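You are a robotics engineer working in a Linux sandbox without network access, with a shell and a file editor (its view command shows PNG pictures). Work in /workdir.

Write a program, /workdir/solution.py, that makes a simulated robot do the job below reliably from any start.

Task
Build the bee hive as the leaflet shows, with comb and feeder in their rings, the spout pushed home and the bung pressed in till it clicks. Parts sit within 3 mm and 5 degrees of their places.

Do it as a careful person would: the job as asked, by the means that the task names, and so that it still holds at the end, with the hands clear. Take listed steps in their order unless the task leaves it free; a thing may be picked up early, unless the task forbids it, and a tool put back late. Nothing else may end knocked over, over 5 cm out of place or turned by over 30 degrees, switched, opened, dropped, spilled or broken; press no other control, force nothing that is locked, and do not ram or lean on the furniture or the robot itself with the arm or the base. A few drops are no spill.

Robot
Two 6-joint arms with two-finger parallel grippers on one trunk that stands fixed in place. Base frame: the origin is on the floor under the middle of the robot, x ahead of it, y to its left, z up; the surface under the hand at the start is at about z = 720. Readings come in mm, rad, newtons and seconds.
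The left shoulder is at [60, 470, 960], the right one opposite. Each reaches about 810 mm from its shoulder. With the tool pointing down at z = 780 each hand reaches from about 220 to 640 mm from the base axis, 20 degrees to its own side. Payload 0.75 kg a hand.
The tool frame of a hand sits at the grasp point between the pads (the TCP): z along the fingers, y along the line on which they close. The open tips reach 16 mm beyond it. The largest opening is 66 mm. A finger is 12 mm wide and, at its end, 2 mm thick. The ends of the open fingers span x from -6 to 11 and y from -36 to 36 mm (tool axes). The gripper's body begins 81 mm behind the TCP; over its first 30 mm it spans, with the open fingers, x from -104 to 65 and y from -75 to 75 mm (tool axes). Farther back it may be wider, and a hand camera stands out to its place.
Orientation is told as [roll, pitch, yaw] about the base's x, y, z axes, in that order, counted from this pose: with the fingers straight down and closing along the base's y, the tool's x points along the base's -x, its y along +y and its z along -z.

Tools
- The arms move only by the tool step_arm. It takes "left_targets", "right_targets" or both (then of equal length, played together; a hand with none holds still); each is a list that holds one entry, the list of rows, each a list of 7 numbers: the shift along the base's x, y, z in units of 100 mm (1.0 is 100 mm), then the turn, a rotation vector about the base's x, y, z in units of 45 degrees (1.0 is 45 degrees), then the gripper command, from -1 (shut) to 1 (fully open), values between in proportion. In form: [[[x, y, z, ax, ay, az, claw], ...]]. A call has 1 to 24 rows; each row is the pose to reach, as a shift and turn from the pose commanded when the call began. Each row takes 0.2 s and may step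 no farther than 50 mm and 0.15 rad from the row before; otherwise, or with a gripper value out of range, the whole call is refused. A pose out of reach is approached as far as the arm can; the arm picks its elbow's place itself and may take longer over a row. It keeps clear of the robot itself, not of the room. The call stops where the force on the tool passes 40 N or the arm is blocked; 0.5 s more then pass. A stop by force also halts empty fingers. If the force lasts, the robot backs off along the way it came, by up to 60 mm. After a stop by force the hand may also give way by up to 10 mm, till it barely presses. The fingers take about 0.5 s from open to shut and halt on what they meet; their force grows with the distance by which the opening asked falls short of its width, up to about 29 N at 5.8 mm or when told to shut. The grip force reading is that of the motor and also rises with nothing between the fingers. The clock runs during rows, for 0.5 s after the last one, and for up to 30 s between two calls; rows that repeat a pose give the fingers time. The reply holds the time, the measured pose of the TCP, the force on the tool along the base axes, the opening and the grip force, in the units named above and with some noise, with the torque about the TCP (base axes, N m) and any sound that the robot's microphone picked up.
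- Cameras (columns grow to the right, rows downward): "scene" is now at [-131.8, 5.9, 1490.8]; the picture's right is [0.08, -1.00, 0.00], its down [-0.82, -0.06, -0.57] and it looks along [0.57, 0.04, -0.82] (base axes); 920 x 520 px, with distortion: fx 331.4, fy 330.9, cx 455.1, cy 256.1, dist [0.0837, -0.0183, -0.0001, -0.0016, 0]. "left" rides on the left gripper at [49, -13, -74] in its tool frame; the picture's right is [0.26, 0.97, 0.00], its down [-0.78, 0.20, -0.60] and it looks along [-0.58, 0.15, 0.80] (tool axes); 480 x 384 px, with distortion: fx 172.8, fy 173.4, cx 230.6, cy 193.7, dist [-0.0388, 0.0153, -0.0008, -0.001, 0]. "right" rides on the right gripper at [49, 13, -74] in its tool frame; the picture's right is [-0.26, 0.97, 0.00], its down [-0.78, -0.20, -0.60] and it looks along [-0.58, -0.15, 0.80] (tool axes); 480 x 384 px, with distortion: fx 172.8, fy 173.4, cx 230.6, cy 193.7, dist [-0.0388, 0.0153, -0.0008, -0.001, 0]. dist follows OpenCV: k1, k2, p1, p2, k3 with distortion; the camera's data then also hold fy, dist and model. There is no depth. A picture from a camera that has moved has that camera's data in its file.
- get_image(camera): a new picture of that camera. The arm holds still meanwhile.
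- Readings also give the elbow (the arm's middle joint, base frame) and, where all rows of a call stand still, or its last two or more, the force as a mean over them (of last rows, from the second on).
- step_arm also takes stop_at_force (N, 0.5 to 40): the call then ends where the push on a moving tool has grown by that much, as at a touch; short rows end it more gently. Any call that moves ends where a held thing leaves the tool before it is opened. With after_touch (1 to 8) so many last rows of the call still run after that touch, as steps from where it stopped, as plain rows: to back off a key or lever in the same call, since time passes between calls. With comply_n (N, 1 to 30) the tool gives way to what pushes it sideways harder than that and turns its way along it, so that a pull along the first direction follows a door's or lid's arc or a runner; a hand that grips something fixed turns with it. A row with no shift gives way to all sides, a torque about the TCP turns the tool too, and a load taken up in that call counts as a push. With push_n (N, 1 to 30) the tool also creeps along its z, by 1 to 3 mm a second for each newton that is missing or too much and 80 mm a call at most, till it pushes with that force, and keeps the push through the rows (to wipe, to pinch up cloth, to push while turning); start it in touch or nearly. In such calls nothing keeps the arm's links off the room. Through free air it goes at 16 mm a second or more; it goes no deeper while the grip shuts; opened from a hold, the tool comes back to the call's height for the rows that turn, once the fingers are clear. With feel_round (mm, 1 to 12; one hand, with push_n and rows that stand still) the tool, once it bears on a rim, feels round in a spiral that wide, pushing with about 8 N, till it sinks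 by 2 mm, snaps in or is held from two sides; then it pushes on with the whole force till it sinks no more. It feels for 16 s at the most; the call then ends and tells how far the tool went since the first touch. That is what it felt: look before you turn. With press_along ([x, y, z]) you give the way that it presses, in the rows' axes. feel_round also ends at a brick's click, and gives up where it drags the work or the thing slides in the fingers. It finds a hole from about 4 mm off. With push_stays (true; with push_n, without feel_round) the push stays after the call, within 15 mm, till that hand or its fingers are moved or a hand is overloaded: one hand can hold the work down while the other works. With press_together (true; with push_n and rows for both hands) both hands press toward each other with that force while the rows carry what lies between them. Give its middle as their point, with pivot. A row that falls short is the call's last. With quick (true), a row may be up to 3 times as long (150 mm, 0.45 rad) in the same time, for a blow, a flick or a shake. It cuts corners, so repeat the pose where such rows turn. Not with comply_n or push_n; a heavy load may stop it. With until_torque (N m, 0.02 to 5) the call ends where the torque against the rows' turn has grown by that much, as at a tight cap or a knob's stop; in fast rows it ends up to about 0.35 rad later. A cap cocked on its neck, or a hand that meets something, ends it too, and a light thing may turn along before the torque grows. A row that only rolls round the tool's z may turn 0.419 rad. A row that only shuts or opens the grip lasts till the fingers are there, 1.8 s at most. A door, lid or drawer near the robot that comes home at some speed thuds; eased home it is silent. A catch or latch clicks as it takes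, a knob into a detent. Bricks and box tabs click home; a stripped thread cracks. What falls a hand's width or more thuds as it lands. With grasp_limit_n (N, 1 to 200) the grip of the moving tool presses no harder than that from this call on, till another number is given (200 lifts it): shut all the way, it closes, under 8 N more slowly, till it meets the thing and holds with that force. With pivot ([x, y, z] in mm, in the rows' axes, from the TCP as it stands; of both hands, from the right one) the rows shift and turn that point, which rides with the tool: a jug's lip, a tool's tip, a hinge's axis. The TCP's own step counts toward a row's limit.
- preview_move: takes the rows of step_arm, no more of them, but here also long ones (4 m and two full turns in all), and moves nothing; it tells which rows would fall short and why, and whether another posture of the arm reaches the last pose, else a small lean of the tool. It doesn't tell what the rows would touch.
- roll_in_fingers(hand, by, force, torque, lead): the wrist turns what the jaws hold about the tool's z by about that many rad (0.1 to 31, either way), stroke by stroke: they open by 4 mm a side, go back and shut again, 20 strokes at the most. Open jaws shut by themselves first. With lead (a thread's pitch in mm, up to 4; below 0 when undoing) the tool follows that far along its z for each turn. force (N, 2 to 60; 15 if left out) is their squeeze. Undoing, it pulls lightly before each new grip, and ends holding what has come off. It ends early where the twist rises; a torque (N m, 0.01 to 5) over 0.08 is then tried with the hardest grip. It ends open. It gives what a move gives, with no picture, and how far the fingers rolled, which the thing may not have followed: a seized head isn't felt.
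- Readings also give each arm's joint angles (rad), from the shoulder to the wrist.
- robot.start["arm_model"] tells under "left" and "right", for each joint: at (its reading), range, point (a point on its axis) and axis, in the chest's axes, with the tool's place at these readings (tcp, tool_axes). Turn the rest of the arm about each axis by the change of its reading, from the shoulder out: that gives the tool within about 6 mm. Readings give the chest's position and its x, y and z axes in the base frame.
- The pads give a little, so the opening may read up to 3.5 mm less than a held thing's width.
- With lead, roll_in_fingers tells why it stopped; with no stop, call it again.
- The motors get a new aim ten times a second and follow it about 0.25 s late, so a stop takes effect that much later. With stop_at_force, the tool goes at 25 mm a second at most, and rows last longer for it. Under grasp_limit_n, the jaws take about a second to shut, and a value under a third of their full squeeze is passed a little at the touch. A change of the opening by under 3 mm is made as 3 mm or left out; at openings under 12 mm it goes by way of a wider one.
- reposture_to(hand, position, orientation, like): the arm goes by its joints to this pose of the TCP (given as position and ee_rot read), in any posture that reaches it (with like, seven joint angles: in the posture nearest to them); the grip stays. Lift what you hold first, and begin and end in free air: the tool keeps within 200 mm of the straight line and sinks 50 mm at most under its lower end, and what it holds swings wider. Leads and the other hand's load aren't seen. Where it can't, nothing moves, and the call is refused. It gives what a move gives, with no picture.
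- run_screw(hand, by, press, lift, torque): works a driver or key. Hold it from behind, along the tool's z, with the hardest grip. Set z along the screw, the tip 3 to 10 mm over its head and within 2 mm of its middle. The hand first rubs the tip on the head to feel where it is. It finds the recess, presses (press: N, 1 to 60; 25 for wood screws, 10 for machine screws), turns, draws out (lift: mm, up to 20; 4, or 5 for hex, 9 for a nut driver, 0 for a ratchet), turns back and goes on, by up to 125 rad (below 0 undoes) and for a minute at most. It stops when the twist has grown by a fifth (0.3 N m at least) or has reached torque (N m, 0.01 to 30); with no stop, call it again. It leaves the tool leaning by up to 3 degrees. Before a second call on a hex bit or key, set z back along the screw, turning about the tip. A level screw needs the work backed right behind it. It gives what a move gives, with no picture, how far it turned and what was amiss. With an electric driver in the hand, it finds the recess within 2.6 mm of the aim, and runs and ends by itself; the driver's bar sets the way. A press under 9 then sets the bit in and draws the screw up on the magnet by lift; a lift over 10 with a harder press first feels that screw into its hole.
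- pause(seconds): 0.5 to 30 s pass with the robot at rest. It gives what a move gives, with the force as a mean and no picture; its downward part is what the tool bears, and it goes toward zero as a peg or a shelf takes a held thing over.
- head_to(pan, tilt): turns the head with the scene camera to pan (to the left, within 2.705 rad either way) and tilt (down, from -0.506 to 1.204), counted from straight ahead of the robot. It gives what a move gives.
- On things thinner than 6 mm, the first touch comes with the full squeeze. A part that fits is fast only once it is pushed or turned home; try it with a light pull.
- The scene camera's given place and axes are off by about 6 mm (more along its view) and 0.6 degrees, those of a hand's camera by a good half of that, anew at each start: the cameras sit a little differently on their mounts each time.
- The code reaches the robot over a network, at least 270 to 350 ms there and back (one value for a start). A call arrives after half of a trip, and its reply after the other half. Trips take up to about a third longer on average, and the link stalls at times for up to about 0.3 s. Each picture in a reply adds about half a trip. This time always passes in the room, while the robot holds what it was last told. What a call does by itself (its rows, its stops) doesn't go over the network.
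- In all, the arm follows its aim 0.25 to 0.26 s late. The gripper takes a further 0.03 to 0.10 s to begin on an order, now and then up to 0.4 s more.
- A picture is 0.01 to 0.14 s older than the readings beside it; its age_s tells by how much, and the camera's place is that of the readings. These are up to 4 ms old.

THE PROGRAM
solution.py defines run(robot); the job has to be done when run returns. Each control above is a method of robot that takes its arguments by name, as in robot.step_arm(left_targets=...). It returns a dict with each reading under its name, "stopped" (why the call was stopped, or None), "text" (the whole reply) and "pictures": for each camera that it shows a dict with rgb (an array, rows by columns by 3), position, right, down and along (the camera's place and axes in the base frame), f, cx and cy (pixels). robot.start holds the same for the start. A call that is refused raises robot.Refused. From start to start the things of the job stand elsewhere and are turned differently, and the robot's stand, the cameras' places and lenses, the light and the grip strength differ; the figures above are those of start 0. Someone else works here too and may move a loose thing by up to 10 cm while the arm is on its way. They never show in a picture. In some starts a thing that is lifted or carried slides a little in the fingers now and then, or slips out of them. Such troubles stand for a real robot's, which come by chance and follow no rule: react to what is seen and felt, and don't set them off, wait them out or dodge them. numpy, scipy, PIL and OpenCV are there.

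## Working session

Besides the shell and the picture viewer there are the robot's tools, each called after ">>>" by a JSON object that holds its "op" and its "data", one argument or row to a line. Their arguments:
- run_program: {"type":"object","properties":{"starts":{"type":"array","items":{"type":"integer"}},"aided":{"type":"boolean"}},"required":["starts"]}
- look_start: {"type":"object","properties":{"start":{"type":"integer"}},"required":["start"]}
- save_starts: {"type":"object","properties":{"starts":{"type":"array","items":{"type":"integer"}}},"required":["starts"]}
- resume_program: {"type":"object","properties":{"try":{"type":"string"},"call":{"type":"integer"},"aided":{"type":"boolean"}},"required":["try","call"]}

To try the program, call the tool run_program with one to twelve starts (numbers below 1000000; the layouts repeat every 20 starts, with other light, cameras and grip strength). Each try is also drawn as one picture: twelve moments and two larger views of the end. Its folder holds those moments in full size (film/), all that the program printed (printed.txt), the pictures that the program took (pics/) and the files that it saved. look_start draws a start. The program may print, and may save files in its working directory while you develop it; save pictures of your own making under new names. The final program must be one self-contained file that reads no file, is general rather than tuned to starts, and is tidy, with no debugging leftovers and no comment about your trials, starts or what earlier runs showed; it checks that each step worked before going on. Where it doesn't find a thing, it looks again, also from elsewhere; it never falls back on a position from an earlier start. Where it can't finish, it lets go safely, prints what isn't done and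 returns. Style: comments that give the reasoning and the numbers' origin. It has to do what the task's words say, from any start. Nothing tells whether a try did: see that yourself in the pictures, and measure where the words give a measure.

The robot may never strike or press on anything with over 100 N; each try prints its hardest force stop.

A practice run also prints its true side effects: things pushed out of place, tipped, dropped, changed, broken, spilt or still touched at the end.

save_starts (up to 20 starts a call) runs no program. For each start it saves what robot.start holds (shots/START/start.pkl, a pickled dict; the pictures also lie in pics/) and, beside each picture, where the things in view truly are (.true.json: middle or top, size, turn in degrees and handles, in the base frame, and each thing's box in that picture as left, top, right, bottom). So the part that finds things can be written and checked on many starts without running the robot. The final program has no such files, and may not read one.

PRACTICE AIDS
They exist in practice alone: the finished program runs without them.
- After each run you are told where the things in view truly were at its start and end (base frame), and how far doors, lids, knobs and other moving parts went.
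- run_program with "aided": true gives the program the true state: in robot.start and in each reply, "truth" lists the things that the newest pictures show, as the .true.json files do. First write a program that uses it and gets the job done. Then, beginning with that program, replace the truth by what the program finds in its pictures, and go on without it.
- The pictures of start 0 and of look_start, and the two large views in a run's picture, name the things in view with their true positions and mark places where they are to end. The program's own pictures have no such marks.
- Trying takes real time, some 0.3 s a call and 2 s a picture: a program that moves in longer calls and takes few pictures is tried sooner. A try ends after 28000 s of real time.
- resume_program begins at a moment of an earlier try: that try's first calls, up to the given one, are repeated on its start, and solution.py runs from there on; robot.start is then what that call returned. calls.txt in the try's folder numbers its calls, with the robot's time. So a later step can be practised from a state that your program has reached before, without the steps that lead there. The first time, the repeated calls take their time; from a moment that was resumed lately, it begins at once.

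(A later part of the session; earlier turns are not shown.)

```bash
cd /workdir; for f in runs/02[3-8]*/notes.txt; do awk -v f=$f '/=== step/{s=$0} /STOPPED.*left the tool/{print f, s, $1}' $f; done | cut -c1-160; ls runs | wc -l; cat dev/t2.py; cat src/f_rig.py
```

```text
runs/024_start23/notes.txt [48] === step 2 lay_floor t=126 cpu=25 [56]
runs/024_start23/notes.txt [79] === step 3 ('comb',) t=209 cpu=33 [90]
runs/024_start25/notes.txt [273] === step 10 ('lid',) t=604 cpu=61 [283]
runs/024_start27/notes.txt [35] === step 2 lay_floor t=102 cpu=24 [44]
runs/024_start27/notes.txt [392] === step 8 ('second yellow frame',) t=901 cpu=78 [408]
runs/025_start27/notes.txt [35] === step 2 lay_floor t=100 cpu=23 [44]
runs/025_start27/notes.txt [251] === step 8 ('second yellow frame',) t=590 cpu=70 [262]
runs/025_start35/notes.txt [101] === step 4 ('blue frame',) t=271 cpu=49 [112]
runs/025_start35/notes.txt [307] === step 10 ('lid',) t=734 cpu=94 [318]
runs/025_start35/notes.txt [363] === step 11 ('bung',) t=854 cpu=104 [376]
runs/025_start37/notes.txt [229] === step 8 ('second yellow frame',) t=528 cpu=56 [240]
runs/025_start37/notes.txt [300] === step 10 ('lid',) t=687 cpu=70 [312]
runs/026_start23/notes.txt [47] === step 2 lay_floor t=129 cpu=32 [56]
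runs/026_start23/notes.txt [350] === step 11 ('bung',) t=846 cpu=103 [363]
runs/026_start35/notes.txt [95] === step 3 ('comb',) t=265 cpu=56 [106]
runs/026_start46/notes.txt [353] === step 11 ('bung',) t=830 cpu=95 [367]
runs/026_start50/notes.txt [350] === step 11 ('bung',) t=832 cpu=98 [442]
runs/027_start23/notes.txt [297] === step 10 ('lid',) t=740 cpu=128 [309]
runs/027_start35/notes.txt [307] === step 10 ('lid',) t=765 cpu=136 [318]
runs/027_start51/notes.txt [194] === step 6 ('green frame',) t=506 cpu=90 [207]
runs/028_start54/notes.txt [305] === step 10 ('lid',) t=737 cpu=98 [315]
runs/028_start66/notes.txt [309] === step 11 ('bung',) t=734 cpu=102 [320]
91
"""t2.py run a b side names...: truth per call (parts relative to the floor's ring, in its axes)"""
from lib import *
R=Run(sys.argv[1]); a,b=int(sys.argv[2]),int(sys.argv[3]); S=sys.argv[4]; inv_={v:k for k,v in NAMES.items()}
last=None
for e in R.log:
    if e['kind']=='call' and a<=e['n']<=b:
        rep=e['rep']; tr={t['name']:t for t in rep.get('truth',[])}; out=''
        if 'hive floor' in tr:
            f=tr['hive floor']; F=shift(*f['centre'][:2],0)@turn(Z,f['yaw'])@shift(0,15,0); out+='floor %s y%d t%d'%(np.round(F[:2,3],1),f['yaw'],f['tilt'])
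        for k in sys.argv[5:]:
            for t in rep.get('truth',[]):
                if k in t['name']: out+=' | %s %s y%d t%d'%(k,np.round(apply(inv(F),np.array(t['centre'])),1),wrap(t['yaw']-f['yaw']),t['tilt'])
        if e['f']=='get_image' and out==last: continue
        last=out
        print(e['n'],e['f'][:4],e['kw'].get('camera','')[:1],out,*(['|',rep[S+'_position'],rep[S+'_opening'],rep[S+'_wrist_force'],rep.get('heard') or ''] if S+'_position' in rep else []))
# ---------------------------------------------------------------- moving

STIFFNESS = np.array([120, 190, 190, 90, 90, 60]) * 1e3     # N mm per rad of lag
# N, from the parts' volumes; the small ones are too light to matter.
WEIGHT = {'blue frame': 3.3, 'green frame': 2.8, 'first yellow frame': 2.6,
          'second yellow frame': 2.6, 'lid': 2.2, 'comb': 0.4}
ROOM = 15.0     # mm kept between a travelling hand and everything else
PARK = {side: shift(280, SHOULDER[side][1], 1080) @ DOWN for side in SIDES}


def other_side(side):
    return SIDES[side == 'left']


def strain(q):
    """How awkward a posture is; inf near a joint's stop, the stretched arm or wrist."""
    if q is None or q[2] < 0.62 or q[4] < 0.25:
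        return np.inf
    margin = np.minimum(q - JOINT_RANGE[0], JOINT_RANGE[1] - q).min()
    if margin < 0.06:
        return np.inf
    return (2 * max(0, 0.95 - q[2]) + max(0, 0.6 - q[4]) + max(0, q[4] - 1.8)
            + 10 * max(0, 0.16 - margin) + 0.15 * q[3] ** 2 + 0.04 * q[5] ** 2)


def raised(side, T, rise):
    """The pose lifted, and drawn in as far as keeps the wrist within 585 mm."""
    T = shift(0, 0, rise) @ T
    wrist = T[:3, 3] - T[:3, 2] * WRIST_TO_TCP - SHOULDER[side]
    excess = norm(wrist[:2]) - np.sqrt(max(585 ** 2 - wrist[2] ** 2, 0))
    return shift(*-unit(wrist[:2]) * np.clip(excess, 0, rise), 0) @ T


def distance_apart(A, B):
    """mm between two poses, a rad counting as the 300 mm of a row's limits."""
    x = twist(inv(A) @ B)
    return max(norm(x[:3]), 300 * norm(x[3:]))


def straight(side, A, B, step):
    """Postures along the straight line from A (left out) to B; None if one is out of reach."""
    n = int(np.ceil(distance_apart(A, B) / step + 1e-6))
    path = [inverse(side, between(A, B, k / n)) for k in range(1, n + 1)]
    return None if any(q is None for q in path) else path


def sweep(side, qa, qb, step):
    """Postures from qa (left out) to qb, evenly in the joints, at most step apart."""
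    poses = [forward(side, q) for q in np.linspace(qa, qb, 7)]
    longest = 6.2 * max(map(distance_apart, poses, poses[1:]))
    n = int(np.ceil(max(longest, 250 * np.abs(qb - qa).max()) / step + 1e-6))
    return list(np.linspace(qa, qb, n + 1)[1:])


def stroked(side, q, point, stroke):
    """The posture with the wrist turned so that a point of the tool makes a level stroke.

    The wrist has little play, unlike the big joints. A stroke is (x, y, turn about z),
    the turn counted by its way at a frame's pegs, some 50 mm from the middle.
    """
    J = jacobian(side, q, apply(forward(side, q), point))[[0, 1, 5], 3:] * [[1], [1], [50]]
    return q + np.r_[0, 0, 0, np.linalg.pinv(J, 0.05) @ stroke]


def spiral(reach):
    """Strokes that wind outward in two rounds and back in a third, with a slight twisting."""
    k = np.arange(1, 25)
    size = reach * np.interp(k, (0, 15, 19, 24), (0.25, 1, 1, 0))
    return size[:, None] * np.c_[np.cos(k * np.pi / 4), np.sin(k * np.pi / 4), 0.3 * np.sin(1.9 * k)]


class Rig:
    """The robot together with the estimate. Poses and postures here are true ones."""

    def __init__(self, robot):
        self.robot, self.world = robot, World()
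        self.asked = dict.fromkeys(SIDES, FULL_OPENING)
        self.aim, self.trim, self.mount, self.clicked = {}, {}, {}, False
        self.shunned = []       # the arms' postures at the setbacks of the present step
        self.take(robot.start)
        self.take_aim()
        for side in SIDES:
            told = Picture(side, robot.start['pictures'][side]).told
            self.mount[side] = inv(forward(side, self.world.q[side])) @ told
            self.world.put(f'{side} camera', side, self.mount[side], spread(3, 0.3))

    def take_aim(self):
        """At the start and after a stop, the robot commands what keeps the arms where they are.

        aim is the commanded posture, trim the part of the lag that slack() misses.
        """
        for side, q in self.world.q.items():
            self.aim[side], self.trim[side] = q + self.slack(side, q)[0], np.zeros(6)

    def take(self, reply):
        """Takes in a reply. Its tool poses are finer than its joint angles."""
        self.reply = reply
        self.clicked |= any(sound in str(reply.get('heard')) for sound in ('snap', 'click'))
        for side in SIDES:
            roll, pitch, yaw = reply[f'{side}_ee_rot']
            T = pose(rot(Z * yaw) @ rot(Y * pitch) @ rot(X * roll), reply[f'{side}_position'])
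            q, coarse = inverse(side, T @ DOWN), np.delete(reply[f'{side}_joint angles'], 2)
            self.world.read(side, coarse if q is None or np.abs(q - coarse).max() > 0.03 else q)
            self.world.opening[side] = reply[f'{side}_opening']

    def picture(self, camera):
        picture = Picture(camera, self.robot.get_image(camera=camera)['pictures'][camera])
        picture.prepare()
        if camera in SIDES:     # the arm may have crept since its last reading
            q = inverse(camera, picture.told @ inv(self.mount[camera]))
            if q is not None and np.abs(q - self.world.q[camera]).max() < 0.05:
                self.world.read(camera, q)
        return picture

    def held(self, side):
        return next((name for name, parent in self.world.parent.items()
                     if parent == side and name in SHAPES), None)

    def distaste(self, side, path):
        """A cost for postures in which a setback came, so that the next attempt differs."""
        return sum(q is not None and np.abs(q - postures[side]).max() < 0.4
                   for postures in self.shunned for q in path)

    # -- clearance

    def obstacles(self, side, leave_out=(), more=()):
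        """All that this hand and its load must keep off."""
        (_, right), (back, left) = self.world.area()
        room = [box(-500, 1500, -1500, 1500, 0, TABLE_Z),
                box(-500, 185, -1500, 1500, 0, 833),                # the robot's platform
                box(back + 10, 1500, -1500, 1500, 0, 1000),         # the leaflet
                box(250, 1500, right - 35, -1500, 0, 900),          # the next table, with a mill's crank
                box(250, 1500, right - 130, -1500, 0, 1400),        # the mill
                box(250, 1500, left + 250, 1500, 0, 1100)]          # the counter
        room += [post(*shoulder[:2], 110, 0, 1010) for shoulder in SHOULDER.values()]
        groups = self.world.groups((side, self.held(side), *leave_out))
        return Solids(groups + [(np.eye(4), room)] + list(more))

    def clearance(self, side, path, obstacles, opening=None, load=None):
        """The least room along a path; load holds further points in the tool's frame."""
        points, extra = hand_points(self.world.opening[side] if opening is None else opening)
        least = np.inf
        for q in path:
            joints, _, T = links(side, q)
            forearm = np.linspace(joints[2], joints[3], 7)
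            least = min(least, (obstacles.distance(apply(T, points)) - extra).min(),
                        obstacles.distance(forearm, 120).min() - 45)
            if load is not None:
                least = min(least, obstacles.distance(apply(T, load)).min())
            if least < 0:
                break
        return least

    def load(self, side):
        name = self.held(side)
        return apply(self.world.local[name], SHAPES[name].skin) if name else None

    # -- commands

    def slack(self, side, q):
        """Sag and play of the joints, in rad.

        At rest the command minus the reading is the sag plus or minus the play, by
        the way the joint last moved. Both grow with the weight that a joint bears.
        """
        points, _, T = links(side, q)
        out = (norm(points[3, :2] - SHOULDER[side][:2]) / 550) ** 2
        sag = np.array([0, -5 - 15 * out, -12 - 4 * out, 0, 3, 0]) * 1e-3
        play = np.array([5.5, 4 + 11 * out, 7, 2.3, 1.5, 3.3]) * 1e-3
        name = self.held(side)
        if name in WEIGHT:
            centre = apply(T @ self.world.local[name], SHAPES[name].centre)
            bend = WEIGHT[name] * jacobian(side, q, centre)[2] / STIFFNESS
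            return sag + bend, play + 0.3 * np.abs(bend)
        return sag, play

    def command(self, side, commands, hold=0, **options):
        """Plays commanded postures as rows. A stop or a slip ends it with a Setback."""
        rows = []
        for q in commands:
            rows += sweep(side, rows[-1] if rows else self.aim[side], q, 44)
        rows += rows[-1:] * hold
        claw = 2 * self.asked[side] / FULL_OPENING - 1
        while rows:
            chunk, rows, A = rows[:24], rows[24:], forward(side, self.aim[side])
            poses = [forward(side, q) for q in chunk]
            targets = [np.r_[(T[:3, 3] - A[:3, 3]) / 100,
                             rotvec(T[:3, :3] @ A[:3, :3].T) / (45 * DEG), claw].tolist() for T in poses]
            openings = dict(self.world.opening)
            self.take(self.robot.step_arm(**{f'{side}_targets': [targets]}, **options))
            self.aim[side] = chunk[-1]
            if self.reply['stopped']:
                self.take_aim()
                raise Setback(f'the {side} arm {self.reply["stopped"]}')
            for hand in SIDES:
                if self.held(hand) and self.world.opening[hand] < openings[hand] - 3.5:
                    raise Setback(f'the {self.held(hand)} slips from the fingers')

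    def drive(self, side, path, free=True, hold=0):
        """Follows postures, one a row, each joint's command leading by its sag and play.

        Where nothing can hold the hand back (free), the lag that remains mends the trim.
        Rows count from the robot's own command, so a lag after long moves also mends the aim.
        """
        start = q = self.world.q[side]
        sag, play = self.slack(side, q)
        way = np.clip((self.aim[side] - q - sag - self.trim[side]) / play, -1, 1)
        commands = []
        for target in path - self.world.error(side):
            moves = np.abs(target - q) > 4e-4
            way = np.where(moves, np.sign(target - q), way)
            if not commands:    # all joints take up their play first, to set off together
                commands.append(q + sag + self.trim[side] + way * play)
            self.trim[side] *= np.exp(-np.abs(target - q).max())
            q = np.where(moves, target, q)
            sag, play = self.slack(side, q)
            commands.append(q + sag + self.trim[side] + way * play)
        self.command(side, commands, hold)
        if distance_apart(forward(side, q), forward(side, self.world.q[side])) > 25:
            raise Setback(f'the {side} arm is held back')
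        if free:
            lag = (q - self.world.q[side]) * (q != start)
            self.trim[side] += 0.4 * lag
            self.aim[side] = self.aim[side] - 0.2 * lag * (len(path) > 6)

    def press(self, side, T, force, way=-Z, reach=0):
        """Presses with the tips, by leading the joints till their springs give that force.

        Under load the hand drifts aside, so 2 N a mm steer it back in line with the pose T.
        Strokes of the wrist then free what has wedged.
        """
        q, tips = self.world.q[side], 16 * Z
        drift = apply(self.world.pose(side), tips) - apply(T, tips)
        load = force * way - np.clip(2 * (drift - (drift @ way) * way), -5, 5)
        lead = load @ jacobian(side, q, apply(forward(side, q), tips))[:3] / STIFFNESS
        sag, play = self.slack(side, q)
        command = q + sag + lead + np.clip(lead, -play, play)
        rocking = [stroked(side, command, tips, stroke) for stroke in spiral(reach)[12:] if reach]
        self.command(side, [*np.linspace(self.aim[side], command, 4)[1:], *rocking], hold=3)

    def grip(self, side, opening, force=200):
        self.asked[side] = opening
        self.command(side, [self.aim[side]], hold=2, grasp_limit_n=force)

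    def slide(self, side, T, step=12, free=True):
        """Moves the tool straight to T, by step mm a row."""
        path = straight(side, self.world.pose(side), T, step)
        if path is None or np.abs(np.diff([self.world.joints(side)] + path, axis=0)).max() > 1:
            raise Setback(f'the {side} arm cannot go straight there')
        self.drive(side, path, free, hold=1)

    def lift(self, side, rise):
        self.slide(side, raised(side, self.world.pose(side), rise))

    def settle(self, side, T, point, tolerance=(0.7, 0.7, 2), axes=np.eye(3)):
        """Brings a point that rides on the tool to where it is with the tool at T.

        The tolerances hold along the given axes. Every move of the three big joints
        ends about a millimetre at random, so as few of them as possible take part,
        and the wrist does the rest at the price of a slight tilt.
        """
        scale = np.r_[tolerance, [0.6 * DEG] * 3]
        turned = np.kron(np.eye(2), axes.T) / scale[:, None]
        aim = apply(T @ inv(self.world.pose(side)), point)
        on_tool = apply(inv(T), aim)
        for _ in range(3):
            now, q = self.world.pose(side), self.world.joints(side)
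            error = turned @ np.r_[aim - apply(now, on_tool), rotvec(T[:3, :3] @ now[:3, :3].T)]
            if np.abs(error).max() < 1:
                return True
            J = turned @ jacobian(side, q, apply(now, on_tool))
            options = []
            for big in itertools.product((False, True), repeat=3):
                used = np.array(big + (True,) * 3)
                step = np.zeros(6)
                step[used] = np.linalg.lstsq(J[:, used], error, rcond=None)[0]
                options.append((norm(error - J @ step) ** 2 + 1.0 * sum(big), step))
            self.drive(side, [q + min(options, key=first)[1]], hold=1)
        return False

    def wiggle(self, side, poses, point, strokes):
        """Makes for the poses while the wrist strokes a point, one stroke to each pose."""
        on_tool, path = apply(inv(self.world.pose(side)), point), [inverse(side, T) for T in poses]
        if any(q is None for q in path):
            raise Setback(f'the {side} arm cannot go there')
        self.drive(side, [stroked(side, q, on_tool, stroke) for q, stroke in zip(path, strokes)], False, 1)

    def travel(self, side, goal, opening=None):
        """Goes to a posture by the lowest way that keeps clear: up, across and down."""
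        if goal is None:
            raise NoWay(f'the {side} arm does not reach so far')
        if opening is not None:
            self.asked[side] = opening
        start, load, obstacles = self.world.joints(side), self.load(side), self.obstacles(side)
        span = self.world.opening[side] if self.held(side) else self.asked[side]
        A, B = forward(side, start), forward(side, goal)
        step = 30 if self.held(side) else 42
        ends = [self.clearance(side, [q], obstacles, span, load) for q in (start, goal)]
        if ends[1] < 2:
            raise NoWay(f'no room for the {side} hand there')
        park = inverse(side, PARK[side])
        for vias, level in itertools.product(([], [park]), (0, 30, 60, 100, 150, 210, 280)):
            rises = [max(0, min(A[2, 3], B[2, 3]) + level - T[2, 3]) for T in (A, B)]
            up, down = (straight(side, T, raised(side, T, rise), step) if rise else []
                        for T, rise in zip((A, B), rises))
            if up is None or down is None:
                continue
            up, down = [start] + up, down[::-1] + [goal]
            if max(np.abs(np.diff(leg, axis=0)).max(initial=0) for leg in (up, down)) > 0.6:
                continue
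            stops = [up[-1], *vias, down[0]]
            across = [q for a, b in zip(stops, stops[1:]) for q in sweep(side, a, b, step)]
            if (self.clearance(side, across, obstacles, span, load) >= min(ROOM, max(ends) - 2, level + min(ends) - 2)
                    and all(self.clearance(side, leg, obstacles, span, load) >= min(ROOM, end - 2)
                            for leg, end in zip((up, down), ends))):
                return self.drive(side, up[1:] + across + down[1:], hold=1)
        raise NoWay(f'no clear way for the {side} arm')

    def park(self, side):
        """Takes an arm to its waiting place, after the other one if that bars the way."""
        if distance_apart(self.world.pose(side), PARK[side]) > 60:
            try:
                self.travel(side, inverse(side, PARK[side]))
            except NoWay:
                for hand in (other_side(side), side):
                    self.travel(hand, inverse(hand, PARK[hand]))

    def viewpoint(self, side, target, distances, azimuths, elevations, cost, more=(), room=25):
        """A free posture whose camera has the target in sight, clear of the fingers.

        The azimuths are those of the camera as seen from the target. cost(q, azimuth)
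        adds the caller's wishes; more holds groups that will stand in the way.
        """
        mount = self.world.local[f'{side} camera']
        look = mount[:3, :3] @ unit(np.array([0, -0.4, 1]))     # the picture's upper half
        options = []
        for (i, distance), azimuth, (k, elevation) in itertools.product(
                enumerate(distances), azimuths, enumerate(elevations)):
            out = (turn(Z, azimuth) @ turn(Y, -elevation))[:3, 0]
            eye = target + distance * out
            for roll in range(0, 360, 20):
                R = rot(out * roll * DEG) @ aligning(look, -out)
                q = inverse(side, pose(R, eye - R @ mount[:3, 3]))
                if strain(q) < np.inf:
                    options.append((strain(q) + cost(q, azimuth) + 0.4 * (i + k) + self.distaste(side, [q]), q, eye))
        obstacles, between_us = self.obstacles(side, more=more), self.obstacles(side)
        for _, q, eye in sorted(options, key=first):
            if (not between_us.hide((target + 0.35 * (eye - target))[None], eye)[0]
                    and self.clearance(side, [q], obstacles, FULL_OPENING) >= room):
                return q
        return None
```

```bash
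cd /workdir/dev; cat lib.py | head -80; cat > k33.py <<'E'
"""truth of the dropped part before and after each slip-out"""
from lib import *
import glob,re
for d in sorted(glob.glob('/workdir/runs/0*')):
    if int(d.split('/')[-1][:3])<int(sys.argv[1]): continue
    try: txt=open(d+'/notes.txt').read()
    except Exception: continue
    step=None; ev=[]
    for l in txt.split('\n'):
        m=re.search(r"=== step \d+ (.*) t=",l)
        if m: step=m.group(1)
        if ('STOPPED' in l and 'left the tool' in l) or 'INJECT' in l: ev.append((int(l[1:l.index(']')]),step))
    if not ev: continue
    log=pickle.load(open(d+'/log.pkl','rb')); calls=[e for e in log if e['kind']=='call']
    for n,step in ev:
        key=step.strip("(',)").replace('first ','').replace('second ','').split()[0].replace('lay_','')
        out=[]
        for e in calls:
            if n-2<=e['n']<=n+12:
                ts=[(np.round(t['centre']).astype(int).tolist(),round(t['tilt'])) for t in e['rep'].get('truth',[]) if key in t['name'].replace('brood board','') and 'board' not in t['name']]
                if ts: out.append((e['n'],ts))
        tcp=[e['rep'].get('right_position') if 'right_targets' in e['kw'] else e['rep'].get('left_position') for e in calls if e['n']==n]
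        print(d.split('/')[-1],n,step,'tcp',tcp,'->',out[-1:] )
E
python3 k33.py 24
```

```text
import glob,pickle,json,os,sys,time
src=''.join(open(f).read() for f in sorted(glob.glob('/workdir/src/[a-z]_*.py')))
open('/workdir/dev/built.py','w').write(src)
from built import *
from show import grid as montage
np.set_printoptions(precision=2,suppress=True,linewidth=170)
NAMES={'hive lid':'lid','blue brood frame':'blue frame','green riser frame':'green frame','yellow honey frame':'first yellow frame','hive floor':'floor','brood board':'first board','honey board':'second board','wax comb':'comb','orange feeder':'feeder','entrance spout':'spout','cork bung':'bung'}
def true_poses(things):
    out={}
    for t in things:
        n=NAMES.get(t['name'])
        if n is None: continue
        if n in out: n='second yellow frame'
        T=pose(p=t['centre'])@turn(Z,t['yaw'])
        if n=='spout': T=T@turn(X,90)@turn(Z,90)@shift(0,0,-22)
        else: T=T@shift(0,15 if n=='floor' else 0,-t['size'][2]/2)
        out[n]=T
    return out
def shot(s):
    st=pickle.load(open(f'/workdir/shots/{s}/start.pkl','rb'))
    return st,true_poses(json.load(open(f'/workdir/shots/{s}/pics/000_scene.true.json'))['things'])
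def overlay(pic,items,s=2,im=None):
    im=cv2.resize(pic.rgb[:,:,::-1].astype(np.uint8),None,fx=s,fy=s,interpolation=cv2.INTER_CUBIC) if im is None else im
    for sight,T in items:
        for u in pic.pixels(apply(T,sight.edges(T)[0][:,:3])): cv2.circle(im,tuple(int(round(a*8)) for a in (u+.5)*s-.5),6,(0,255,0),-1,cv2.LINE_AA,3)
    return im
def read_pose(rep,side):
    r,p,y=rep[side+'_ee_rot']; return pose(rot(Z*y)@rot(Y*p)@rot(X*r),rep[side+'_position'])@DOWN
def world_of(st):
    w=World()
    for side in SIDES:
        T=read_pose(st,side); w.read(side,inverse(side,T)); w.opening[side]=st[side+'_opening']
        w.put(side+' camera',side,inv(T)@Picture(side,st['pictures'][side]).told,spread(3,.35))
    return w
class Run:
    def __init__(s,run):
        s.dir=sorted(glob.glob(f'/workdir/runs/{run}*'))[0]; s.log=pickle.load(open(s.dir+'/log.pkl','rb'))
        calls=[e for e in s.log if e['kind']=='call' and 'pic' in e]
        files=[f for f in sorted(glob.glob(s.dir+'/pics/*.png'),key=lambda f:int(os.path.basename(f).split('_')[0])) if not os.path.basename(f).startswith('000_')]
        files=files[len(files)-len(calls):]
        s.pics={e['n']:(e,f) for e,f in zip(calls,files)}
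        s.tracks=[e for e in s.log if e['kind']=='track']
    def pic(s,n):
        e,f=s.pics[n]; p=Picture(e['kw']['camera'],dict(e['pic'],rgb=cv2.imread(f)[:,:,::-1])); p.prepare(); return p
    def world(s,e):
        w=World(); w.__dict__=pickle.loads(e['world']); return w
def crop(im,uv,s,size=400):
    c=(uv.min(0)+uv.max(0))/2*s; h=max((uv.max(0)-uv.min(0)).max()*s*.6,70)
    M=np.array([[size/2/h,0,size/2-c[0]*size/2/h],[0,size/2/h,size/2-c[1]*size/2/h]])
    return cv2.warpAffine(im,M,(size,size),flags=cv2.INTER_AREA)
def job_at(run,step,k=0):
    R=Run(run); e=[e for e in R.log if e['kind']=='state' and e['step']==step][k]
    d=pickle.loads(e['state']); j=Job.__new__(Job); w=World(); w.__dict__=d.pop('world'); j.__dict__.update(d); j.world=w; j.shunned=[]; return j
024_start23 56 lay_floor tcp [[420.0, -35.2, 763.6]] -> [(68, [([384, 9, 738], 0)])]
024_start23 90 ('comb',) tcp [[560.2, 270.9, 831.4]] -> [(102, [([566, 320, 744], 0)])]
024_start25 283 ('lid',) tcp [[598.1, -331.4, 1052.3]] -> [(295, [([553, -320, 744], 0)])]
024_start27 44 lay_floor tcp [[431.4, -30.4, 764.8]] -> [(56, [([383, -24, 738], 0)])]
024_start27 408 ('second yellow frame',) tcp [[419.8, -274.1, 943.2]] -> [(420, [([415, -34, 876], 0), ([420, -359, 753], 0)])]
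025_start27 44 lay_floor tcp [[431.0, -37.0, 764.8]] -> [(56, [([386, -18, 738], 0)])]
025_start27 262 ('second yellow frame',) tcp [[422.0, -322.1, 939.9]] -> [(274, [([415, -43, 876], 0), ([416, -393, 753], 0)])]
025_start35 112 ('blue frame',) tcp [[439.6, 346.6, 909.6]] -> [(124, [([424, 342, 763], 0)])]
025_start35 318 ('lid',) tcp [[518.0, -403.8, 900.5]] -> [(330, [([571, -403, 744], 0)])]
025_start35 376 ('bung',) tcp [[412.8, -186.7, 1072.9]] -> [(388, [([391, -181, 742], 90)])]
025_start37 240 ('second yellow frame',) tcp [[569.5, -246.4, 920.1]] -> [(252, [([565, -302, 753], 0), ([408, -88, 876], 0)])]
025_start37 312 ('lid',) tcp [[525.2, -457.7, 1000.2]] -> [(324, [([575, -457, 744], 0)])]
026_start23 56 lay_floor tcp [[418.5, -31.8, 763.6]] -> [(68, [([377, 6, 738], 0)])]
026_start23 363 ('bung',) tcp [[368.9, -193.7, 962.0]] -> [(375, [([297, -75, 734], 93)])]
026_start35 106 ('comb',) tcp [[599.8, 302.7, 842.6]] -> [(118, [([473, 411, 742], 108)])]
026_start46 367 ('bung',) tcp [[356.5, -215.4, 888.5]] -> [(374, [([150, -70, 60], 90)])]
026_start50 442 ('bung',) tcp [[381.9, -190.0, 779.0]] -> [(454, [([290, -193, 736], 25)])]
027_start23 309 ('lid',) tcp [[521.5, -378.7, 1007.2]] -> [(321, [([573, -387, 744], 0)])]
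027_start35 318 ('lid',) tcp [[518.2, -404.9, 920.5]] -> [(330, [([573, -402, 744], 0)])]
027_start51 207 ('green frame',) tcp [[506.3, 73.5, 898.8]] -> [(219, [([527, 176, 756], 0)])]
028_start54 315 ('lid',) tcp [[629.5, -356.0, 893.0]] -> [(327, [([647, -370, 757], 11)])]
028_start66 320 ('bung',) tcp [[385.9, -213.3, 973.3]] -> [(332, [([292, -168, 734], 90)])]
```

```bash
cd /workdir/dev; ./n.sh 028_start57 6 154 all | grep -E "bung|SETBACK|step|plan" | cut -c1-200; echo; ./n.sh 028_start73 165 234 all | cut -c1-200
```

```text
[6] === step 0 survey t=10 cpu=19
[32]   track right bung FAIL met 0.16 sc 0.08 sh 1.00 chi -1
[32]   search right bung [(0.35, [401.0, -179.0, 724.0], 1), (0.34, [401.0, -178.0, 724.0], 1)]
[32]   track right bung FAIL met 0.25 sc 0.40 sh 0.89 chi -1
[32]   track right bung FAIL met 0.28 sc 0.37 sh 0.89 chi -1
[32]   track right bung FAIL met 0.26 sc 0.40 sh 0.89 chi -1
[35]   track right bung FAIL met 0.14 sc 0.10 sh 1.00 chi -1
[35]   search right bung [(0.34, [400.0, -180.0, 724.0], 1), (0.33, [401.0, -180.0, 724.0], 1)]
[35]   track right bung FAIL met 0.20 sc 0.35 sh 1.00 chi -1
[35]   track right bung FAIL met 0.23 sc 0.34 sh 1.00 chi -1
[35]   track right bung FAIL met 0.28 sc 0.33 sh 1.00 chi -1
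[35]   track right bung FAIL met 0.22 sc 0.20 sh 1.00 chi -1
[38]   track left bung FAIL met 0.19 sc 0.15 sh 1.00 chi -1
[38]   search left bung [(0.38, [405.0, -168.0, 724.0], 1), (0.2, [382.0, -96.0, 724.0], 1)]
[38]   track left bung ok met 0.34 sc 0.39 sh 1.00 chi 1 r [0.9 1.1 0.7] [ 0.8 -1.9 -0. ]
[41]   track left bung FAIL met 0.26 sc 0.40 sh 1.00 chi -1
[41]   search left bung [(0.36, [405.0, -163.0, 724.0], 1), (0.36, [405.0, -164.0, 724.0], 1)]
[41]   track left bung FAIL met 0.30 sc 0.40 sh 1.00 chi -1
[41]   track left bung FAIL met 0.32 sc 0.38 sh 1.00 chi -1
[46]   track right bung FAIL met 0.27 sc 0.26 sh 1.00 chi -1
[46]   search right bung [(0.3, [400.0, -170.0, 724.0], 1), (0.29, [400.0, -170.0, 724.0], 1)]
[46]   track right bung FAIL met 0.23 sc 0.34 sh 1.00 chi -1
[46]   track right bung FAIL met 0.18 sc 0.22 sh 1.00 chi -1
[46]   track right bung FAIL met 0.27 sc 0.31 sh 1.00 chi -1
[46]   track right bung FAIL met 0.26 sc 0.33 sh 1.00 chi -1
[49]   track left bung FAIL met 0.27 sc 0.31 sh 1.00 chi -1
[49]   search left bung [(0.33, [403.0, -168.0, 724.0], 1), (0.32, [402.0, -168.0, 724.0], 1)]
[49]   track left bung FAIL met 0.31 sc 0.36 sh 1.00 chi -1
[49]   track left bung FAIL met 0.33 sc 0.39 sh 1.00 chi -1
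[49]   track left bung FAIL met 0.28 sc 0.33 sh 1.00 chi -1
[51]   search left bung [(0.21, [464.0, 436.0, 724.0], 1), (0.19, [435.0, 434.0, 724.0], 1)]
[51]   track left bung FAIL met 0.23 sc 0.13 sh 0.85 chi -1
[53]   search left bung [(0.29, [441.0, -148.0, 724.0], 1), (0.24, [466.0, -180.0, 724.0], 1)]
[53]   track left bung FAIL met 0.28 sc 0.28 sh 0.61 chi -1
[53]   track left bung FAIL met 0.25 sc 0.26 sh 1.00 chi -1
[53]   track left bung FAIL met 0.27 sc 0.25 sh 1.00 chi -1
[56]   search right bung [(0.26, [465.0, -177.0, 724.0], 1), (0.26, [464.0, -219.0, 724.0], 1)]
[56]   track right bung FAIL met 0.16 sc 0.27 sh 1.00 chi -1
[56]   track right bung FAIL met 0.27 sc 0.20 sh 1.00 chi -1
[56]   track right bung FAIL met 0.27 sc 0.20 sh 1.00 chi -1
[56]   track right bung FAIL met 0.23 sc 0.19 sh 0.73 chi -1
[58]   search right bung [(0.46, [404.0, -177.0, 724.0], 1), (0.42, [410.0, -178.0, 724.0], 1)]
[58]   track right bung FAIL met 0.28 sc 0.43 sh 1.00 chi -1
[58]   track right bung FAIL met 0.26 sc 0.46 sh 1.00 chi -1
[58] SETBACK the bung is nowhere to be seen
[60] === step 0 survey t=187 cpu=47
[84]   track right bung FAIL met 0.27 sc 0.30 sh 1.00 chi -1
[84]   search right bung [(0.28, [400.0, -171.0, 724.0], 1), (0.27, [400.0, -171.0, 724.0], 1)]
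[84]   track right bung FAIL met 0.26 sc 0.35 sh 1.00 chi -1
[84]   track right bung FAIL met 0.27 sc 0.25 sh 1.00 chi -1
[84]   track right bung FAIL met 0.24 sc 0.32 sh 1.00 chi -1
[84]   track right bung FAIL met 0.17 sc 0.21 sh 1.00 chi -1
[87]   track right bung FAIL met 0.19 sc 0.28 sh 1.00 chi -1
[87]   search right bung [(0.26, [417.0, -176.0, 724.0], 1), (0.26, [417.0, -175.0, 724.0], 1)]
[87]   track right bung FAIL met 0.25 sc 0.27 sh 1.00 chi -1
[87]   track right bung FAIL met 0.24 sc 0.27 sh 1.00 chi -1
[87]   track right bung FAIL met 0.25 sc 0.27 sh 1.00 chi -1
[87]   track right bung FAIL met 0.25 sc 0.35 sh 1.00 chi -1
[91]   track left bung FAIL met 0.30 sc 0.31 sh 1.00 chi -1
[91]   search left bung [(0.33, [401.0, -168.0, 724.0], 1), (0.32, [402.0, -168.0, 724.0], 1)]
[91]   track left bung ok met 0.33 sc 0.29 sh 1.00 chi 0 r [0.5 1.1 0.4] [ 0.2 -0.3  0. ]
[91]   track left bung ok met 0.33 sc 0.29 sh 1.00 chi 0 r [-0.3  1.3  0.4] [ 0.2 -0.3  0. ]
[91]   track left bung ok met 0.33 sc 0.29 sh 1.00 chi 0 r [-0.3  1.3  0.3] [ 0.2 -0.2 -0. ]
[91]   track left bung FAIL met 0.29 sc 0.34 sh 1.00 chi -1
[94] === step 1 clear_site t=287 cpu=62
[94] plan bung right 0.00 G [ 2.  2. 30.] z [ 0.  0. -1.] goal [ 403. -169.  720.]
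[94] plan bung right 0.00 G [ 2.  2. 30.] z [ 0.  0. -1.] goal [ 405. -273.  728.]
[94] plan bung right 0.00 G [ 2.  2. 30.] z [ 0.  0. -1.] goal [ 450. -318.  728.]
[94] plan bung right 0.00 G [ 2.  2. 30.] z [ 0.  0. -1.] goal [ 465. -258.  728.]
[94] plan bung right 0.30 G [ 3.  3. 29.] z [-0.13 -0.11 -0.98] goal [ 585. -198.  720.]
[94] plan bung right 0.00 G [ 2.  2. 30.] z [ 0.  0. -1.] goal [ 390. -333.  728.]
[96]   track right bung FAIL met 0.19 sc 0.32 sh 1.00 chi -1
[96]   search right bung [(0.35, [401.0, -177.0, 724.0], 1), (0.33, [399.0, -176.0, 724.0], 1)]
[96]   track right bung FAIL met 0.34 sc 0.35 sh 1.00 chi -1
[96]   track right bung FAIL met 0.33 sc 0.36 sh 1.00 chi -1
[96]   track right bung FAIL met 0.28 sc 0.41 sh 1.00 chi -1
[96]   track right bung FAIL met 0.21 sc 0.24 sh 1.00 chi -1
[96] SETBACK the bung is not where it was
[98] === step 1 clear_site t=304 cpu=69
[100]   track right bung FAIL met 0.25 sc 0.29 sh 1.00 chi -1
[100]   search right bung [(0.36, [400.0, -181.0, 724.0], 1), (0.35, [400.0, -181.0, 724.0], 1)]
[100]   track right bung FAIL met 0.28 sc 0.36 sh 1.00 chi -1
[100]   track right bung FAIL met 0.27 sc 0.38 sh 1.00 chi -1
[100]   track right bung FAIL met 0.25 sc 0.34 sh 1.00 chi -1
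[100]   track right bung FAIL met 0.21 sc 0.38 sh 1.00 chi -1
[104]   track left bung FAIL met 0.27 sc 0.25 sh 1.00 chi -1
[104]   search left bung [(0.31, [400.0, -171.0, 724.0], 1), (0.29, [399.0, -168.0, 724.0], 1)]
[104]   track left bung FAIL met 0.26 sc 0.30 sh 1.00 chi -1
[104]   track left bung FAIL met 0.28 sc 0.36 sh 1.00 chi -1
[104]   track left bung FAIL met 0.24 sc 0.21 sh 1.00 chi -1
[104]   track left bung FAIL met 0.25 sc 0.43 sh 1.00 chi -1
[109]   track right bung FAIL met 0.25 sc 0.38 sh 1.00 chi -1
[109]   search right bung [(0.36, [402.0, -183.0, 724.0], 1), (0.34, [402.0, -183.0, 724.0], 1)]
[109]   track right bung FAIL met 0.28 sc 0.41 sh 1.00 chi -1
[109]   track right bung FAIL met 0.28 sc 0.43 sh 1.00 chi -1
[109]   track right bung FAIL met 0.24 sc 0.42 sh 1.00 chi -1
[113]   track left bung FAIL met 0.27 sc 0.28 sh 1.00 chi -1
[113]   search left bung [(0.31, [399.0, -171.0, 724.0], 1), (0.29, [399.0, -171.0, 724.0], 1)]
[113]   track left bung FAIL met 0.31 sc 0.29 sh 1.00 chi -1
[113]   track left bung FAIL met 0.32 sc 0.33 sh 1.00 chi -1
[113]   track left bung FAIL met 0.27 sc 0.33 sh 1.00 chi -1
[113]   track left bung FAIL met 0.24 sc 0.25 sh 1.00 chi -1
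[115]   search left bung [(0.21, [467.0, 438.0, 724.0], 1), (0.21, [601.0, 401.0, 724.0], 1)]
[115]   track left bung FAIL met 0.25 sc 0.15 sh 0.85 chi -1
[115]   track left bung FAIL met 0.00 sc 0.00 sh 0.10 chi -1
[117]   search left bung [(0.26, [441.0, -151.0, 724.0], 1), (0.23, [467.0, -181.0, 724.0], 1)]
[117]   track left bung FAIL met 0.34 sc 0.25 sh 0.56 chi -1
[117]   track left bung FAIL met 0.26 sc 0.25 sh 0.93 chi -1
[117]   track left bung FAIL met 0.26 sc 0.25 sh 0.94 chi -1
[120]   search right bung [(0.27, [464.0, -180.0, 724.0], 1), (0.26, [465.0, -220.0, 724.0], 1)]
[120]   track right bung FAIL met 0.16 sc 0.27 sh 1.00 chi -1
[120]   track right bung ok met 0.33 sc 0.26 sh 1.00 chi 7 r [ 0.2 -5.2  8.6] [ 9.4 -6.4 -1.7]
[120]   track right bung ok met 0.33 sc 0.22 sh 1.00 chi 6 r [ 0.9 -5.5  9.8] [ 8.  -6.9 -0. ]
[120]   track right bung FAIL met 0.13 sc 0.20 sh 1.00 chi -1
[122]   track right bung FAIL met 0.16 sc 0.07 sh 1.00 chi -1
[122]   search right bung [(0.09, [541.0, -189.0, 724.0], 1), (0.07, [530.0, -186.0, 724.0], 1)]
[126]   track left bung FAIL met 0.26 sc 0.11 sh 1.00 chi -1
[126]   search left bung [(0.33, [404.0, -171.0, 724.0], 1), (0.33, [404.0, -170.0, 724.0], 1)]
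[126]   track left bung ok met 0.37 sc 0.35 sh 1.00 chi 0 r [0.1 1.9 2.2] [0.  0.4 0. ]
[126]   track left bung FAIL met 0.32 sc 0.30 sh 1.00 chi -1
[126]   track left bung FAIL met 0.39 sc 0.37 sh 1.00 chi -1
[129]   track left bung FAIL met 0.26 sc 0.35 sh 1.00 chi -1
[129]   search left bung [(0.29, [403.0, -165.0, 724.0], 1), (0.29, [402.0, -166.0, 724.0], 1)]
[129]   track left bung FAIL met 0.27 sc 0.38 sh 1.00 chi -1
[129]   track left bung FAIL met 0.33 sc 0.41 sh 1.00 chi -1
[132]   search right bung [(0.39, [405.0, -178.0, 724.0], 1), (0.38, [411.0, -179.0, 724.0], 1)]
[132]   track right bung ok met 0.34 sc 0.42 sh 1.00 chi 0 r [-1.9  1.   2. ] [ 0.9  0.9 -8.4]
[132]   track right bung ok met 0.30 sc 0.42 sh 1.00 chi 1 r [-8.5  1.9  1.8] [-0.1  1.2  3.3]
[134]   track right bung FAIL met 0.28 sc 0.36 sh 1.00 chi -1
[134]   search right bung [(0.42, [400.0, -171.0, 724.0], 1), (0.41, [401.0, -171.0, 724.0], 1)]
[134]   track right bung FAIL met 0.28 sc 0.31 sh 1.00 chi -1
[134]   track right bung FAIL met 0.27 sc 0.31 sh 1.00 chi -1
[134]   track right bung FAIL met 0.27 sc 0.31 sh 1.00 chi -1
[134]   track right bung FAIL met 0.16 sc 0.28 sh 1.00 chi -1
[138]   track left bung ok met 0.33 sc 0.40 sh 1.00 chi 12 r [ 3.2  9.3 -0.3] [ 0.6 -4.4  4.7]
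[138] plan bung right 0.04 G [ 1.  3. 30.] z [ 0.  0. -1.] goal [ 403. -171.  720.]
[138] plan bung right 0.03 G [ 1.  3. 30.] z [ 0.  0. -1.] goal [ 405. -273.  728.]
[138] plan bung right 0.04 G [ 1.  3. 30.] z [ 0.  0. -1.] goal [ 450. -318.  728.]
[138] plan bung right 0.03 G [ 1.  3. 30.] z [ 0.  0. -1.] goal [ 465. -258.  728.]
[138] plan bung right 0.29 G [ 1.  1. 30.] z [ 0.16  0.06 -0.98] goal [ 585. -198.  720.]
[138] plan bung right 0.02 G [ 1.  3. 30.] z [ 0.  0. -1.] goal [ 390. -333.  728.]
[142]   track right bung FAIL met 0.27 sc 0.46 sh 1.00 chi -1
[142]   search right bung [(0.5, [400.0, -176.0, 724.0], 1), (0.49, [400.0, -176.0, 724.0], 1)]
[142]   track right bung ok met 0.36 sc 0.47 sh 1.00 chi 0 r [-0.8 -1.3  1.6] [-0.1 -0.1 -0. ]
[142]   track right bung ok met 0.32 sc 0.48 sh 1.00 chi 0 r [-0.6 -0.7  1.5] [ 0.1 -0.  -0. ]
[142]   track right bung ok met 0.30 sc 0.45 sh 1.00 chi 0 r [-1.1 -0.9  1.7] [-0.2 -0.1 -0. ]
[142]   track right bung FAIL met 0.19 sc 0.27 sh 1.00 chi -1
[148]   track right bung FAIL met 0.21 sc 0.21 sh 0.98 chi -1
[148]   track right bung FAIL met 0.20 sc 0.23 sh 0.93 chi -1
[148]   track right bung FAIL met 0.33 sc 0.31 sh 0.83 chi -1
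[154] === step 2 lay_floor t=469 cpu=99

[166]   track right blue frame ok met 0.41 sc 0.71 sh 0.70 chi 1 r [ 0.3 -0.2  0.6] [ 0.   0.3 -0.1]
[166]   track right floor ok met 0.44 sc 0.05 sh 0.26 chi 2 r [ 0.1 -0.6  0.3] [-0.4 -0.8 -0.1]
[168]   settle right True [-0.7  1.3 -0.2]
[172] grip right (0,) 45.20 32.80
[174] grip right (0,) 45.20 33.00
[175] grip right (57.2,) 57.20 0.00
[177]   track right blue frame ok met 0.45 sc 0.75 sh 0.68 chi 2 r [ 0.4 -4.3  0.6] [-0.1 -0.1  0.3]
[177]   track right floor FAIL met 0.33 sc 0.06 sh 0.32 chi -1
[177]   track right spout FAIL met 0.34 sc 0.17 sh 0.79 chi -1
[177]   track right spout FAIL met 0.33 sc 0.17 sh 0.74 chi -1
[177]   track right spout FAIL met 0.34 sc 0.17 sh 0.79 chi -1
[177] SETBACK the spout is not to be seen in its place
[179] === step 5 ('spout',) t=439 cpu=67
[181]   track left blue frame ok met 0.42 sc 0.43 sh 0.80 chi 2 r [-0.8 -0.1  0.1] [0.4 0.2 0.6]
[181]   track left floor ok met 0.41 sc 0.06 sh 0.26 chi 5 r [-1.4 -0.8 -1.3] [-1.2  1.7 -0. ]
[181]   track left spout FAIL met 0.30 sc 0.23 sh 0.79 chi -1
[181]   search left spout [(0.08, [348.0, -180.0, 822.0], 0), (0.07, [352.0, -174.0, 822.0], 0)]
[181]   track left spout FAIL met 0.29 sc 0.24 sh 0.79 chi -1
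[184]   track right blue frame ok met 0.42 sc 0.43 sh 0.61 chi 3 r [-0.2  0.7 -0.1] [ 0.3  0.7 -0.1]
[184]   track right floor ok met 0.49 sc 0.10 sh 0.25 chi 5 r [ 0.6 -1.1 -1.8] [-1.7 -1.5 -0.8]
[184]   track right spout ok met 0.44 sc 0.48 sh 0.80 chi 1 r [ 1.8 -1.   0.9] [ 0.2 -2.5  0. ]
[184]   miss spout [ 1.1 -0.5  0.4] 2.08
[184]   to_go spout [ 1.1 -0.5  0.4]
[184] plan blue frame right 0.05 G [ -2. -72.  31.] z [-0.17  0.   -0.98] goal [ 362. -152.  746.]
[186]   track right blue frame ok met 0.39 sc 0.68 sh 0.71 chi 3 r [-0.   0.1  0.3] [-0.2 -0.4  0.1]
[186]   track right floor FAIL met 0.28 sc 0.07 sh 0.44 chi -1
[187]   settle right True [-0.2 -1.4 -0.5]
[191] grip right (0,) 45.10 33.10
[193] grip right (0,) 45.10 33.50
[194] grip right (57.1,) 57.10 0.00
[196]   track right blue frame ok met 0.49 sc 0.72 sh 0.67 chi 0 r [ 0.3 -1.3  0.2] [-0.1  0.2 -0.2]
[196]   track right floor ok met 0.36 sc 0.11 sh 0.28 chi 2 r [ 0.1 -0.3 -0.3] [-0.3 -0.9  0. ]
[196]   track right spout FAIL met 0.32 sc 0.11 sh 0.72 chi -1
[196]   track right spout FAIL met 0.33 sc 0.12 sh 0.72 chi -1
[196]   track right spout FAIL met 0.34 sc 0.12 sh 0.71 chi -1
[196] SETBACK the spout is not to be seen in its place
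[198] === step 5 ('spout',) t=492 cpu=74
[200]   track left blue frame ok met 0.46 sc 0.56 sh 0.75 chi 1 r [0.5 0.3 0.3] [0.2 0.2 0. ]
[200]   track left floor ok met 0.40 sc 0.04 sh 0.24 chi 7 r [-0.2 -1.5 -3.6] [-2.2 -1.1 -0.2]
[200]   track left spout ok met 0.38 sc 0.48 sh 0.81 chi 0 r [-0.2 -0.1 -0. ] [ 0.4 -1.4  0. ]
[200]   miss spout [-0.3  0.1  0. ] 1.27
[200]   to_go spout [-0.3  0.1  0. ]
[200] plan blue frame right 0.58 G [  4. -72.  30.] z [-0.17  0.   -0.98] goal [ 361. -151.  746.]
[204]   track right blue frame ok met 0.67 sc 0.74 sh 0.48 chi 1 r [-0.1 -0.1  0.2] [-0.2  0.3 -0.2]
[204]   track right floor ok met 0.43 sc 0.07 sh 0.27 chi 2 r [-0.2  0.4  0.8] [ 0.9 -0.2 -0. ]
[205]   settle right True [-1.   0.1  0.2]
[209] grip right (0,) 45.10 32.70
[211] grip right (0,) 45.10 33.30
[212] grip right (57.1,) 57.10 0.10
[214]   track right blue frame ok met 0.61 sc 0.75 sh 0.55 chi 0 r [-0.4 -0.6 -0.1] [ 0.1 -0.1  0.1]
[214]   track right floor ok met 0.45 sc 0.21 sh 0.28 chi 1 r [-0.3  0.7 -0.3] [ 0.1  0.3 -0.2]
[214]   track right spout FAIL met 0.53 sc 0.29 sh 0.79 chi 41 r [-4.5  4.5  2.2] [ 0.5  2.8 -2.1]
[214]   track right spout FAIL met 0.39 sc 0.33 sh 0.50 chi -1
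[214]   track right spout FAIL met 0.39 sc 0.32 sh 0.57 chi -1
[214] SETBACK the spout is not to be seen in its place
[217] === step 5 ('spout',) t=542 cpu=76
[219]   track left blue frame ok met 0.47 sc 0.43 sh 0.79 chi 1 r [-0.7 -0.1 -0.4] [0.3 0.1 0.1]
[219]   track left floor ok met 0.41 sc 0.03 sh 0.24 chi 2 r [ 0.2 -0.1 -2.2] [-1.   0.3 -0.2]
[219]   track left spout ok met 0.45 sc 0.56 sh 0.80 chi 0 r [-0.3  0.3  0.2] [ 0.5 -1.6 -5.6]
[219]   miss spout [-0.3  0.1  0. ] 1.47
[219]   to_go spout [-0.3  0.1  0. ]
[219] plan blue frame right 0.81 G [ -0. -72.  31.] z [-0.34  0.   -0.94] goal [ 361. -150.  746.]
[222]   track right blue frame ok met 0.39 sc 0.70 sh 0.70 chi 0 r [-0.   0.3  0.4] [0.2 0.1 0. ]
[222]   track right floor ok met 0.44 sc 0.06 sh 0.37 chi 1 r [ 0.4 -0.1 -0.2] [-0.3 -0.5  0.1]
[223]   settle right True [ 0.2 -0.8 -0.8]
[227] grip right (0,) 45.20 33.40
[229] grip right (0,) 45.20 32.70
[230] grip right (57.2,) 57.20 0.10
[232]   track right blue frame ok met 0.40 sc 0.75 sh 0.56 chi 0 r [ 0.6 -0.2 -0.2] [-0.1 -0.1 -0.5]
[232]   track right floor FAIL met 0.29 sc 0.07 sh 0.35 chi -1
[232]   track right spout ok met 0.32 sc 0.39 sh 0.72 chi 1 r [ 0.  -0.9  0.1] [-0.4 -1.   0. ]
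[232]   miss spout [-0.1 -0.2  0.2] 0.48
[234] === step 6 ('green frame',) t=587 cpu=79
```

```bash
cd /workdir/dev; cat rp.py; python3 rp.py 028_start57 32:bung 35:bung 38:bung 41:bung 96:bung 100:bung 142:bung 148:bung
```

```text
"""rp.py run n[:name] ... : replays tracks; red = prior, green = result"""
from lib import *
R=Run(sys.argv[1]); full='-f' in sys.argv; tiles=[]
for a in [a for a in sys.argv[2:] if a!='-f']:
    n,_,nm=a.partition(':'); p=R.pic(int(n))
    for e in R.tracks:
        if e['n']==int(n) and nm in e['name']:
            w=R.world(e); name=e['name']; cam=p.camera+' camera'; T0=w.relative(cam,name)[0]; ok=w.track(p,name); T=w.relative(cam,name)[0]; si=w.sight(p,name)
            if not ok and e['T'] is not None: T=e['T']
            pts=p.pixels(apply(T,SHAPES[name].skin)); pts=pts[p.within(pts)]
            if len(pts)==0: continue
            c=(pts.min(0)+pts.max(0))/2; h=max((pts.max(0)-pts.min(0)).max()*.6,25); size=480
            if full: c=p.size/2; h=p.size[0]/2; size=720
            k=size/2/h; M=np.array([[k,0,size/2-c[0]*k],[0,k,size/2-c[1]*k]])
            im=cv2.warpAffine(p.rgb[:,:,::-1].astype(np.uint8),M,(size,size),flags=cv2.INTER_CUBIC)
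            for TT,col in ((T0,(0,0,255)),(T,(0,255,0))):
                for u in p.pixels(apply(TT,si.edges(TT)[0][:,:3])): cv2.circle(im,tuple(int(round(x*8)) for x in M@np.r_[u,1]),9,col,-1,cv2.LINE_AA,3)
            cv2.putText(im,f'{n} {p.camera} {name} {ok}',(4,16),0,.5,(255,255,255),1); tiles.append(im)
k=2 if full else 3
while len(tiles)%k and len(tiles)>k: tiles.append(tiles[0]*0)
cv2.imwrite('/workdir/dev/v.png',np.vstack([np.hstack(tiles[i:i+k]) for i in range(0,len(tiles),k)]))
```

View /workdir/dev/v.png

```text
read_image /workdir/dev/v.png failed: ret.returncode=1, ret.stderr=b'convert: the picture is 1440x5280 pixels; each side may be at most 4096\n'
```

```bash
cd /workdir/dev; cat > rq.py <<'E'
"""rq.py run n:name ... : crops round the best logged fit in each picture, plain and with the outline"""
from lib import *
R=Run(sys.argv[1]); tiles=[]
for a in sys.argv[2:]:
    n,_,nm=a.partition(':'); p=R.pic(int(n)); best=None
    for e in R.tracks:
        if e['n']==int(n) and nm in e['name'] and e['T'] is not None:
            w=R.world(e); si=w.sight(p,e['name']); s=si.match(e['T'],0)[0]
            if best is None or s>best[0]: best=(s,e,si)
    s,e,si=best; T=e['T']; pts=p.pixels(apply(T,SHAPES[e['name']].skin))
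    c=(pts.min(0)+pts.max(0))/2; h=max((pts.max(0)-pts.min(0)).max()*.8,25); size=320
    k=size/2/h; M=np.array([[k,0,size/2-c[0]*k],[0,k,size/2-c[1]*k]])
    im=cv2.warpAffine(p.rgb[:,:,::-1].astype(np.uint8),M,(size,size),flags=cv2.INTER_CUBIC); plain=im.copy()
    for u in p.pixels(apply(T,si.edges(T)[0][:,:3])): cv2.circle(im,tuple(int(round(x*8)) for x in M@np.r_[u,1]),9,(0,255,0),-1,cv2.LINE_AA,3)
    cv2.putText(im,f'{n} {p.camera} {s:.2f} {e["ok"]}',(4,16),0,.5,(255,255,255),1); tiles+=[plain,im]
while len(tiles)%4: tiles.append(tiles[0]*0)
cv2.imwrite('/workdir/dev/v.png',np.vstack([np.hstack(tiles[i:i+4]) for i in range(0,len(tiles),4)]))
E
python3 rq.py 028_start57 32:bung 35:bung 38:bung 41:bung 96:bung 100:bung 142:bung 148:bung
```

```text
(no output)
```

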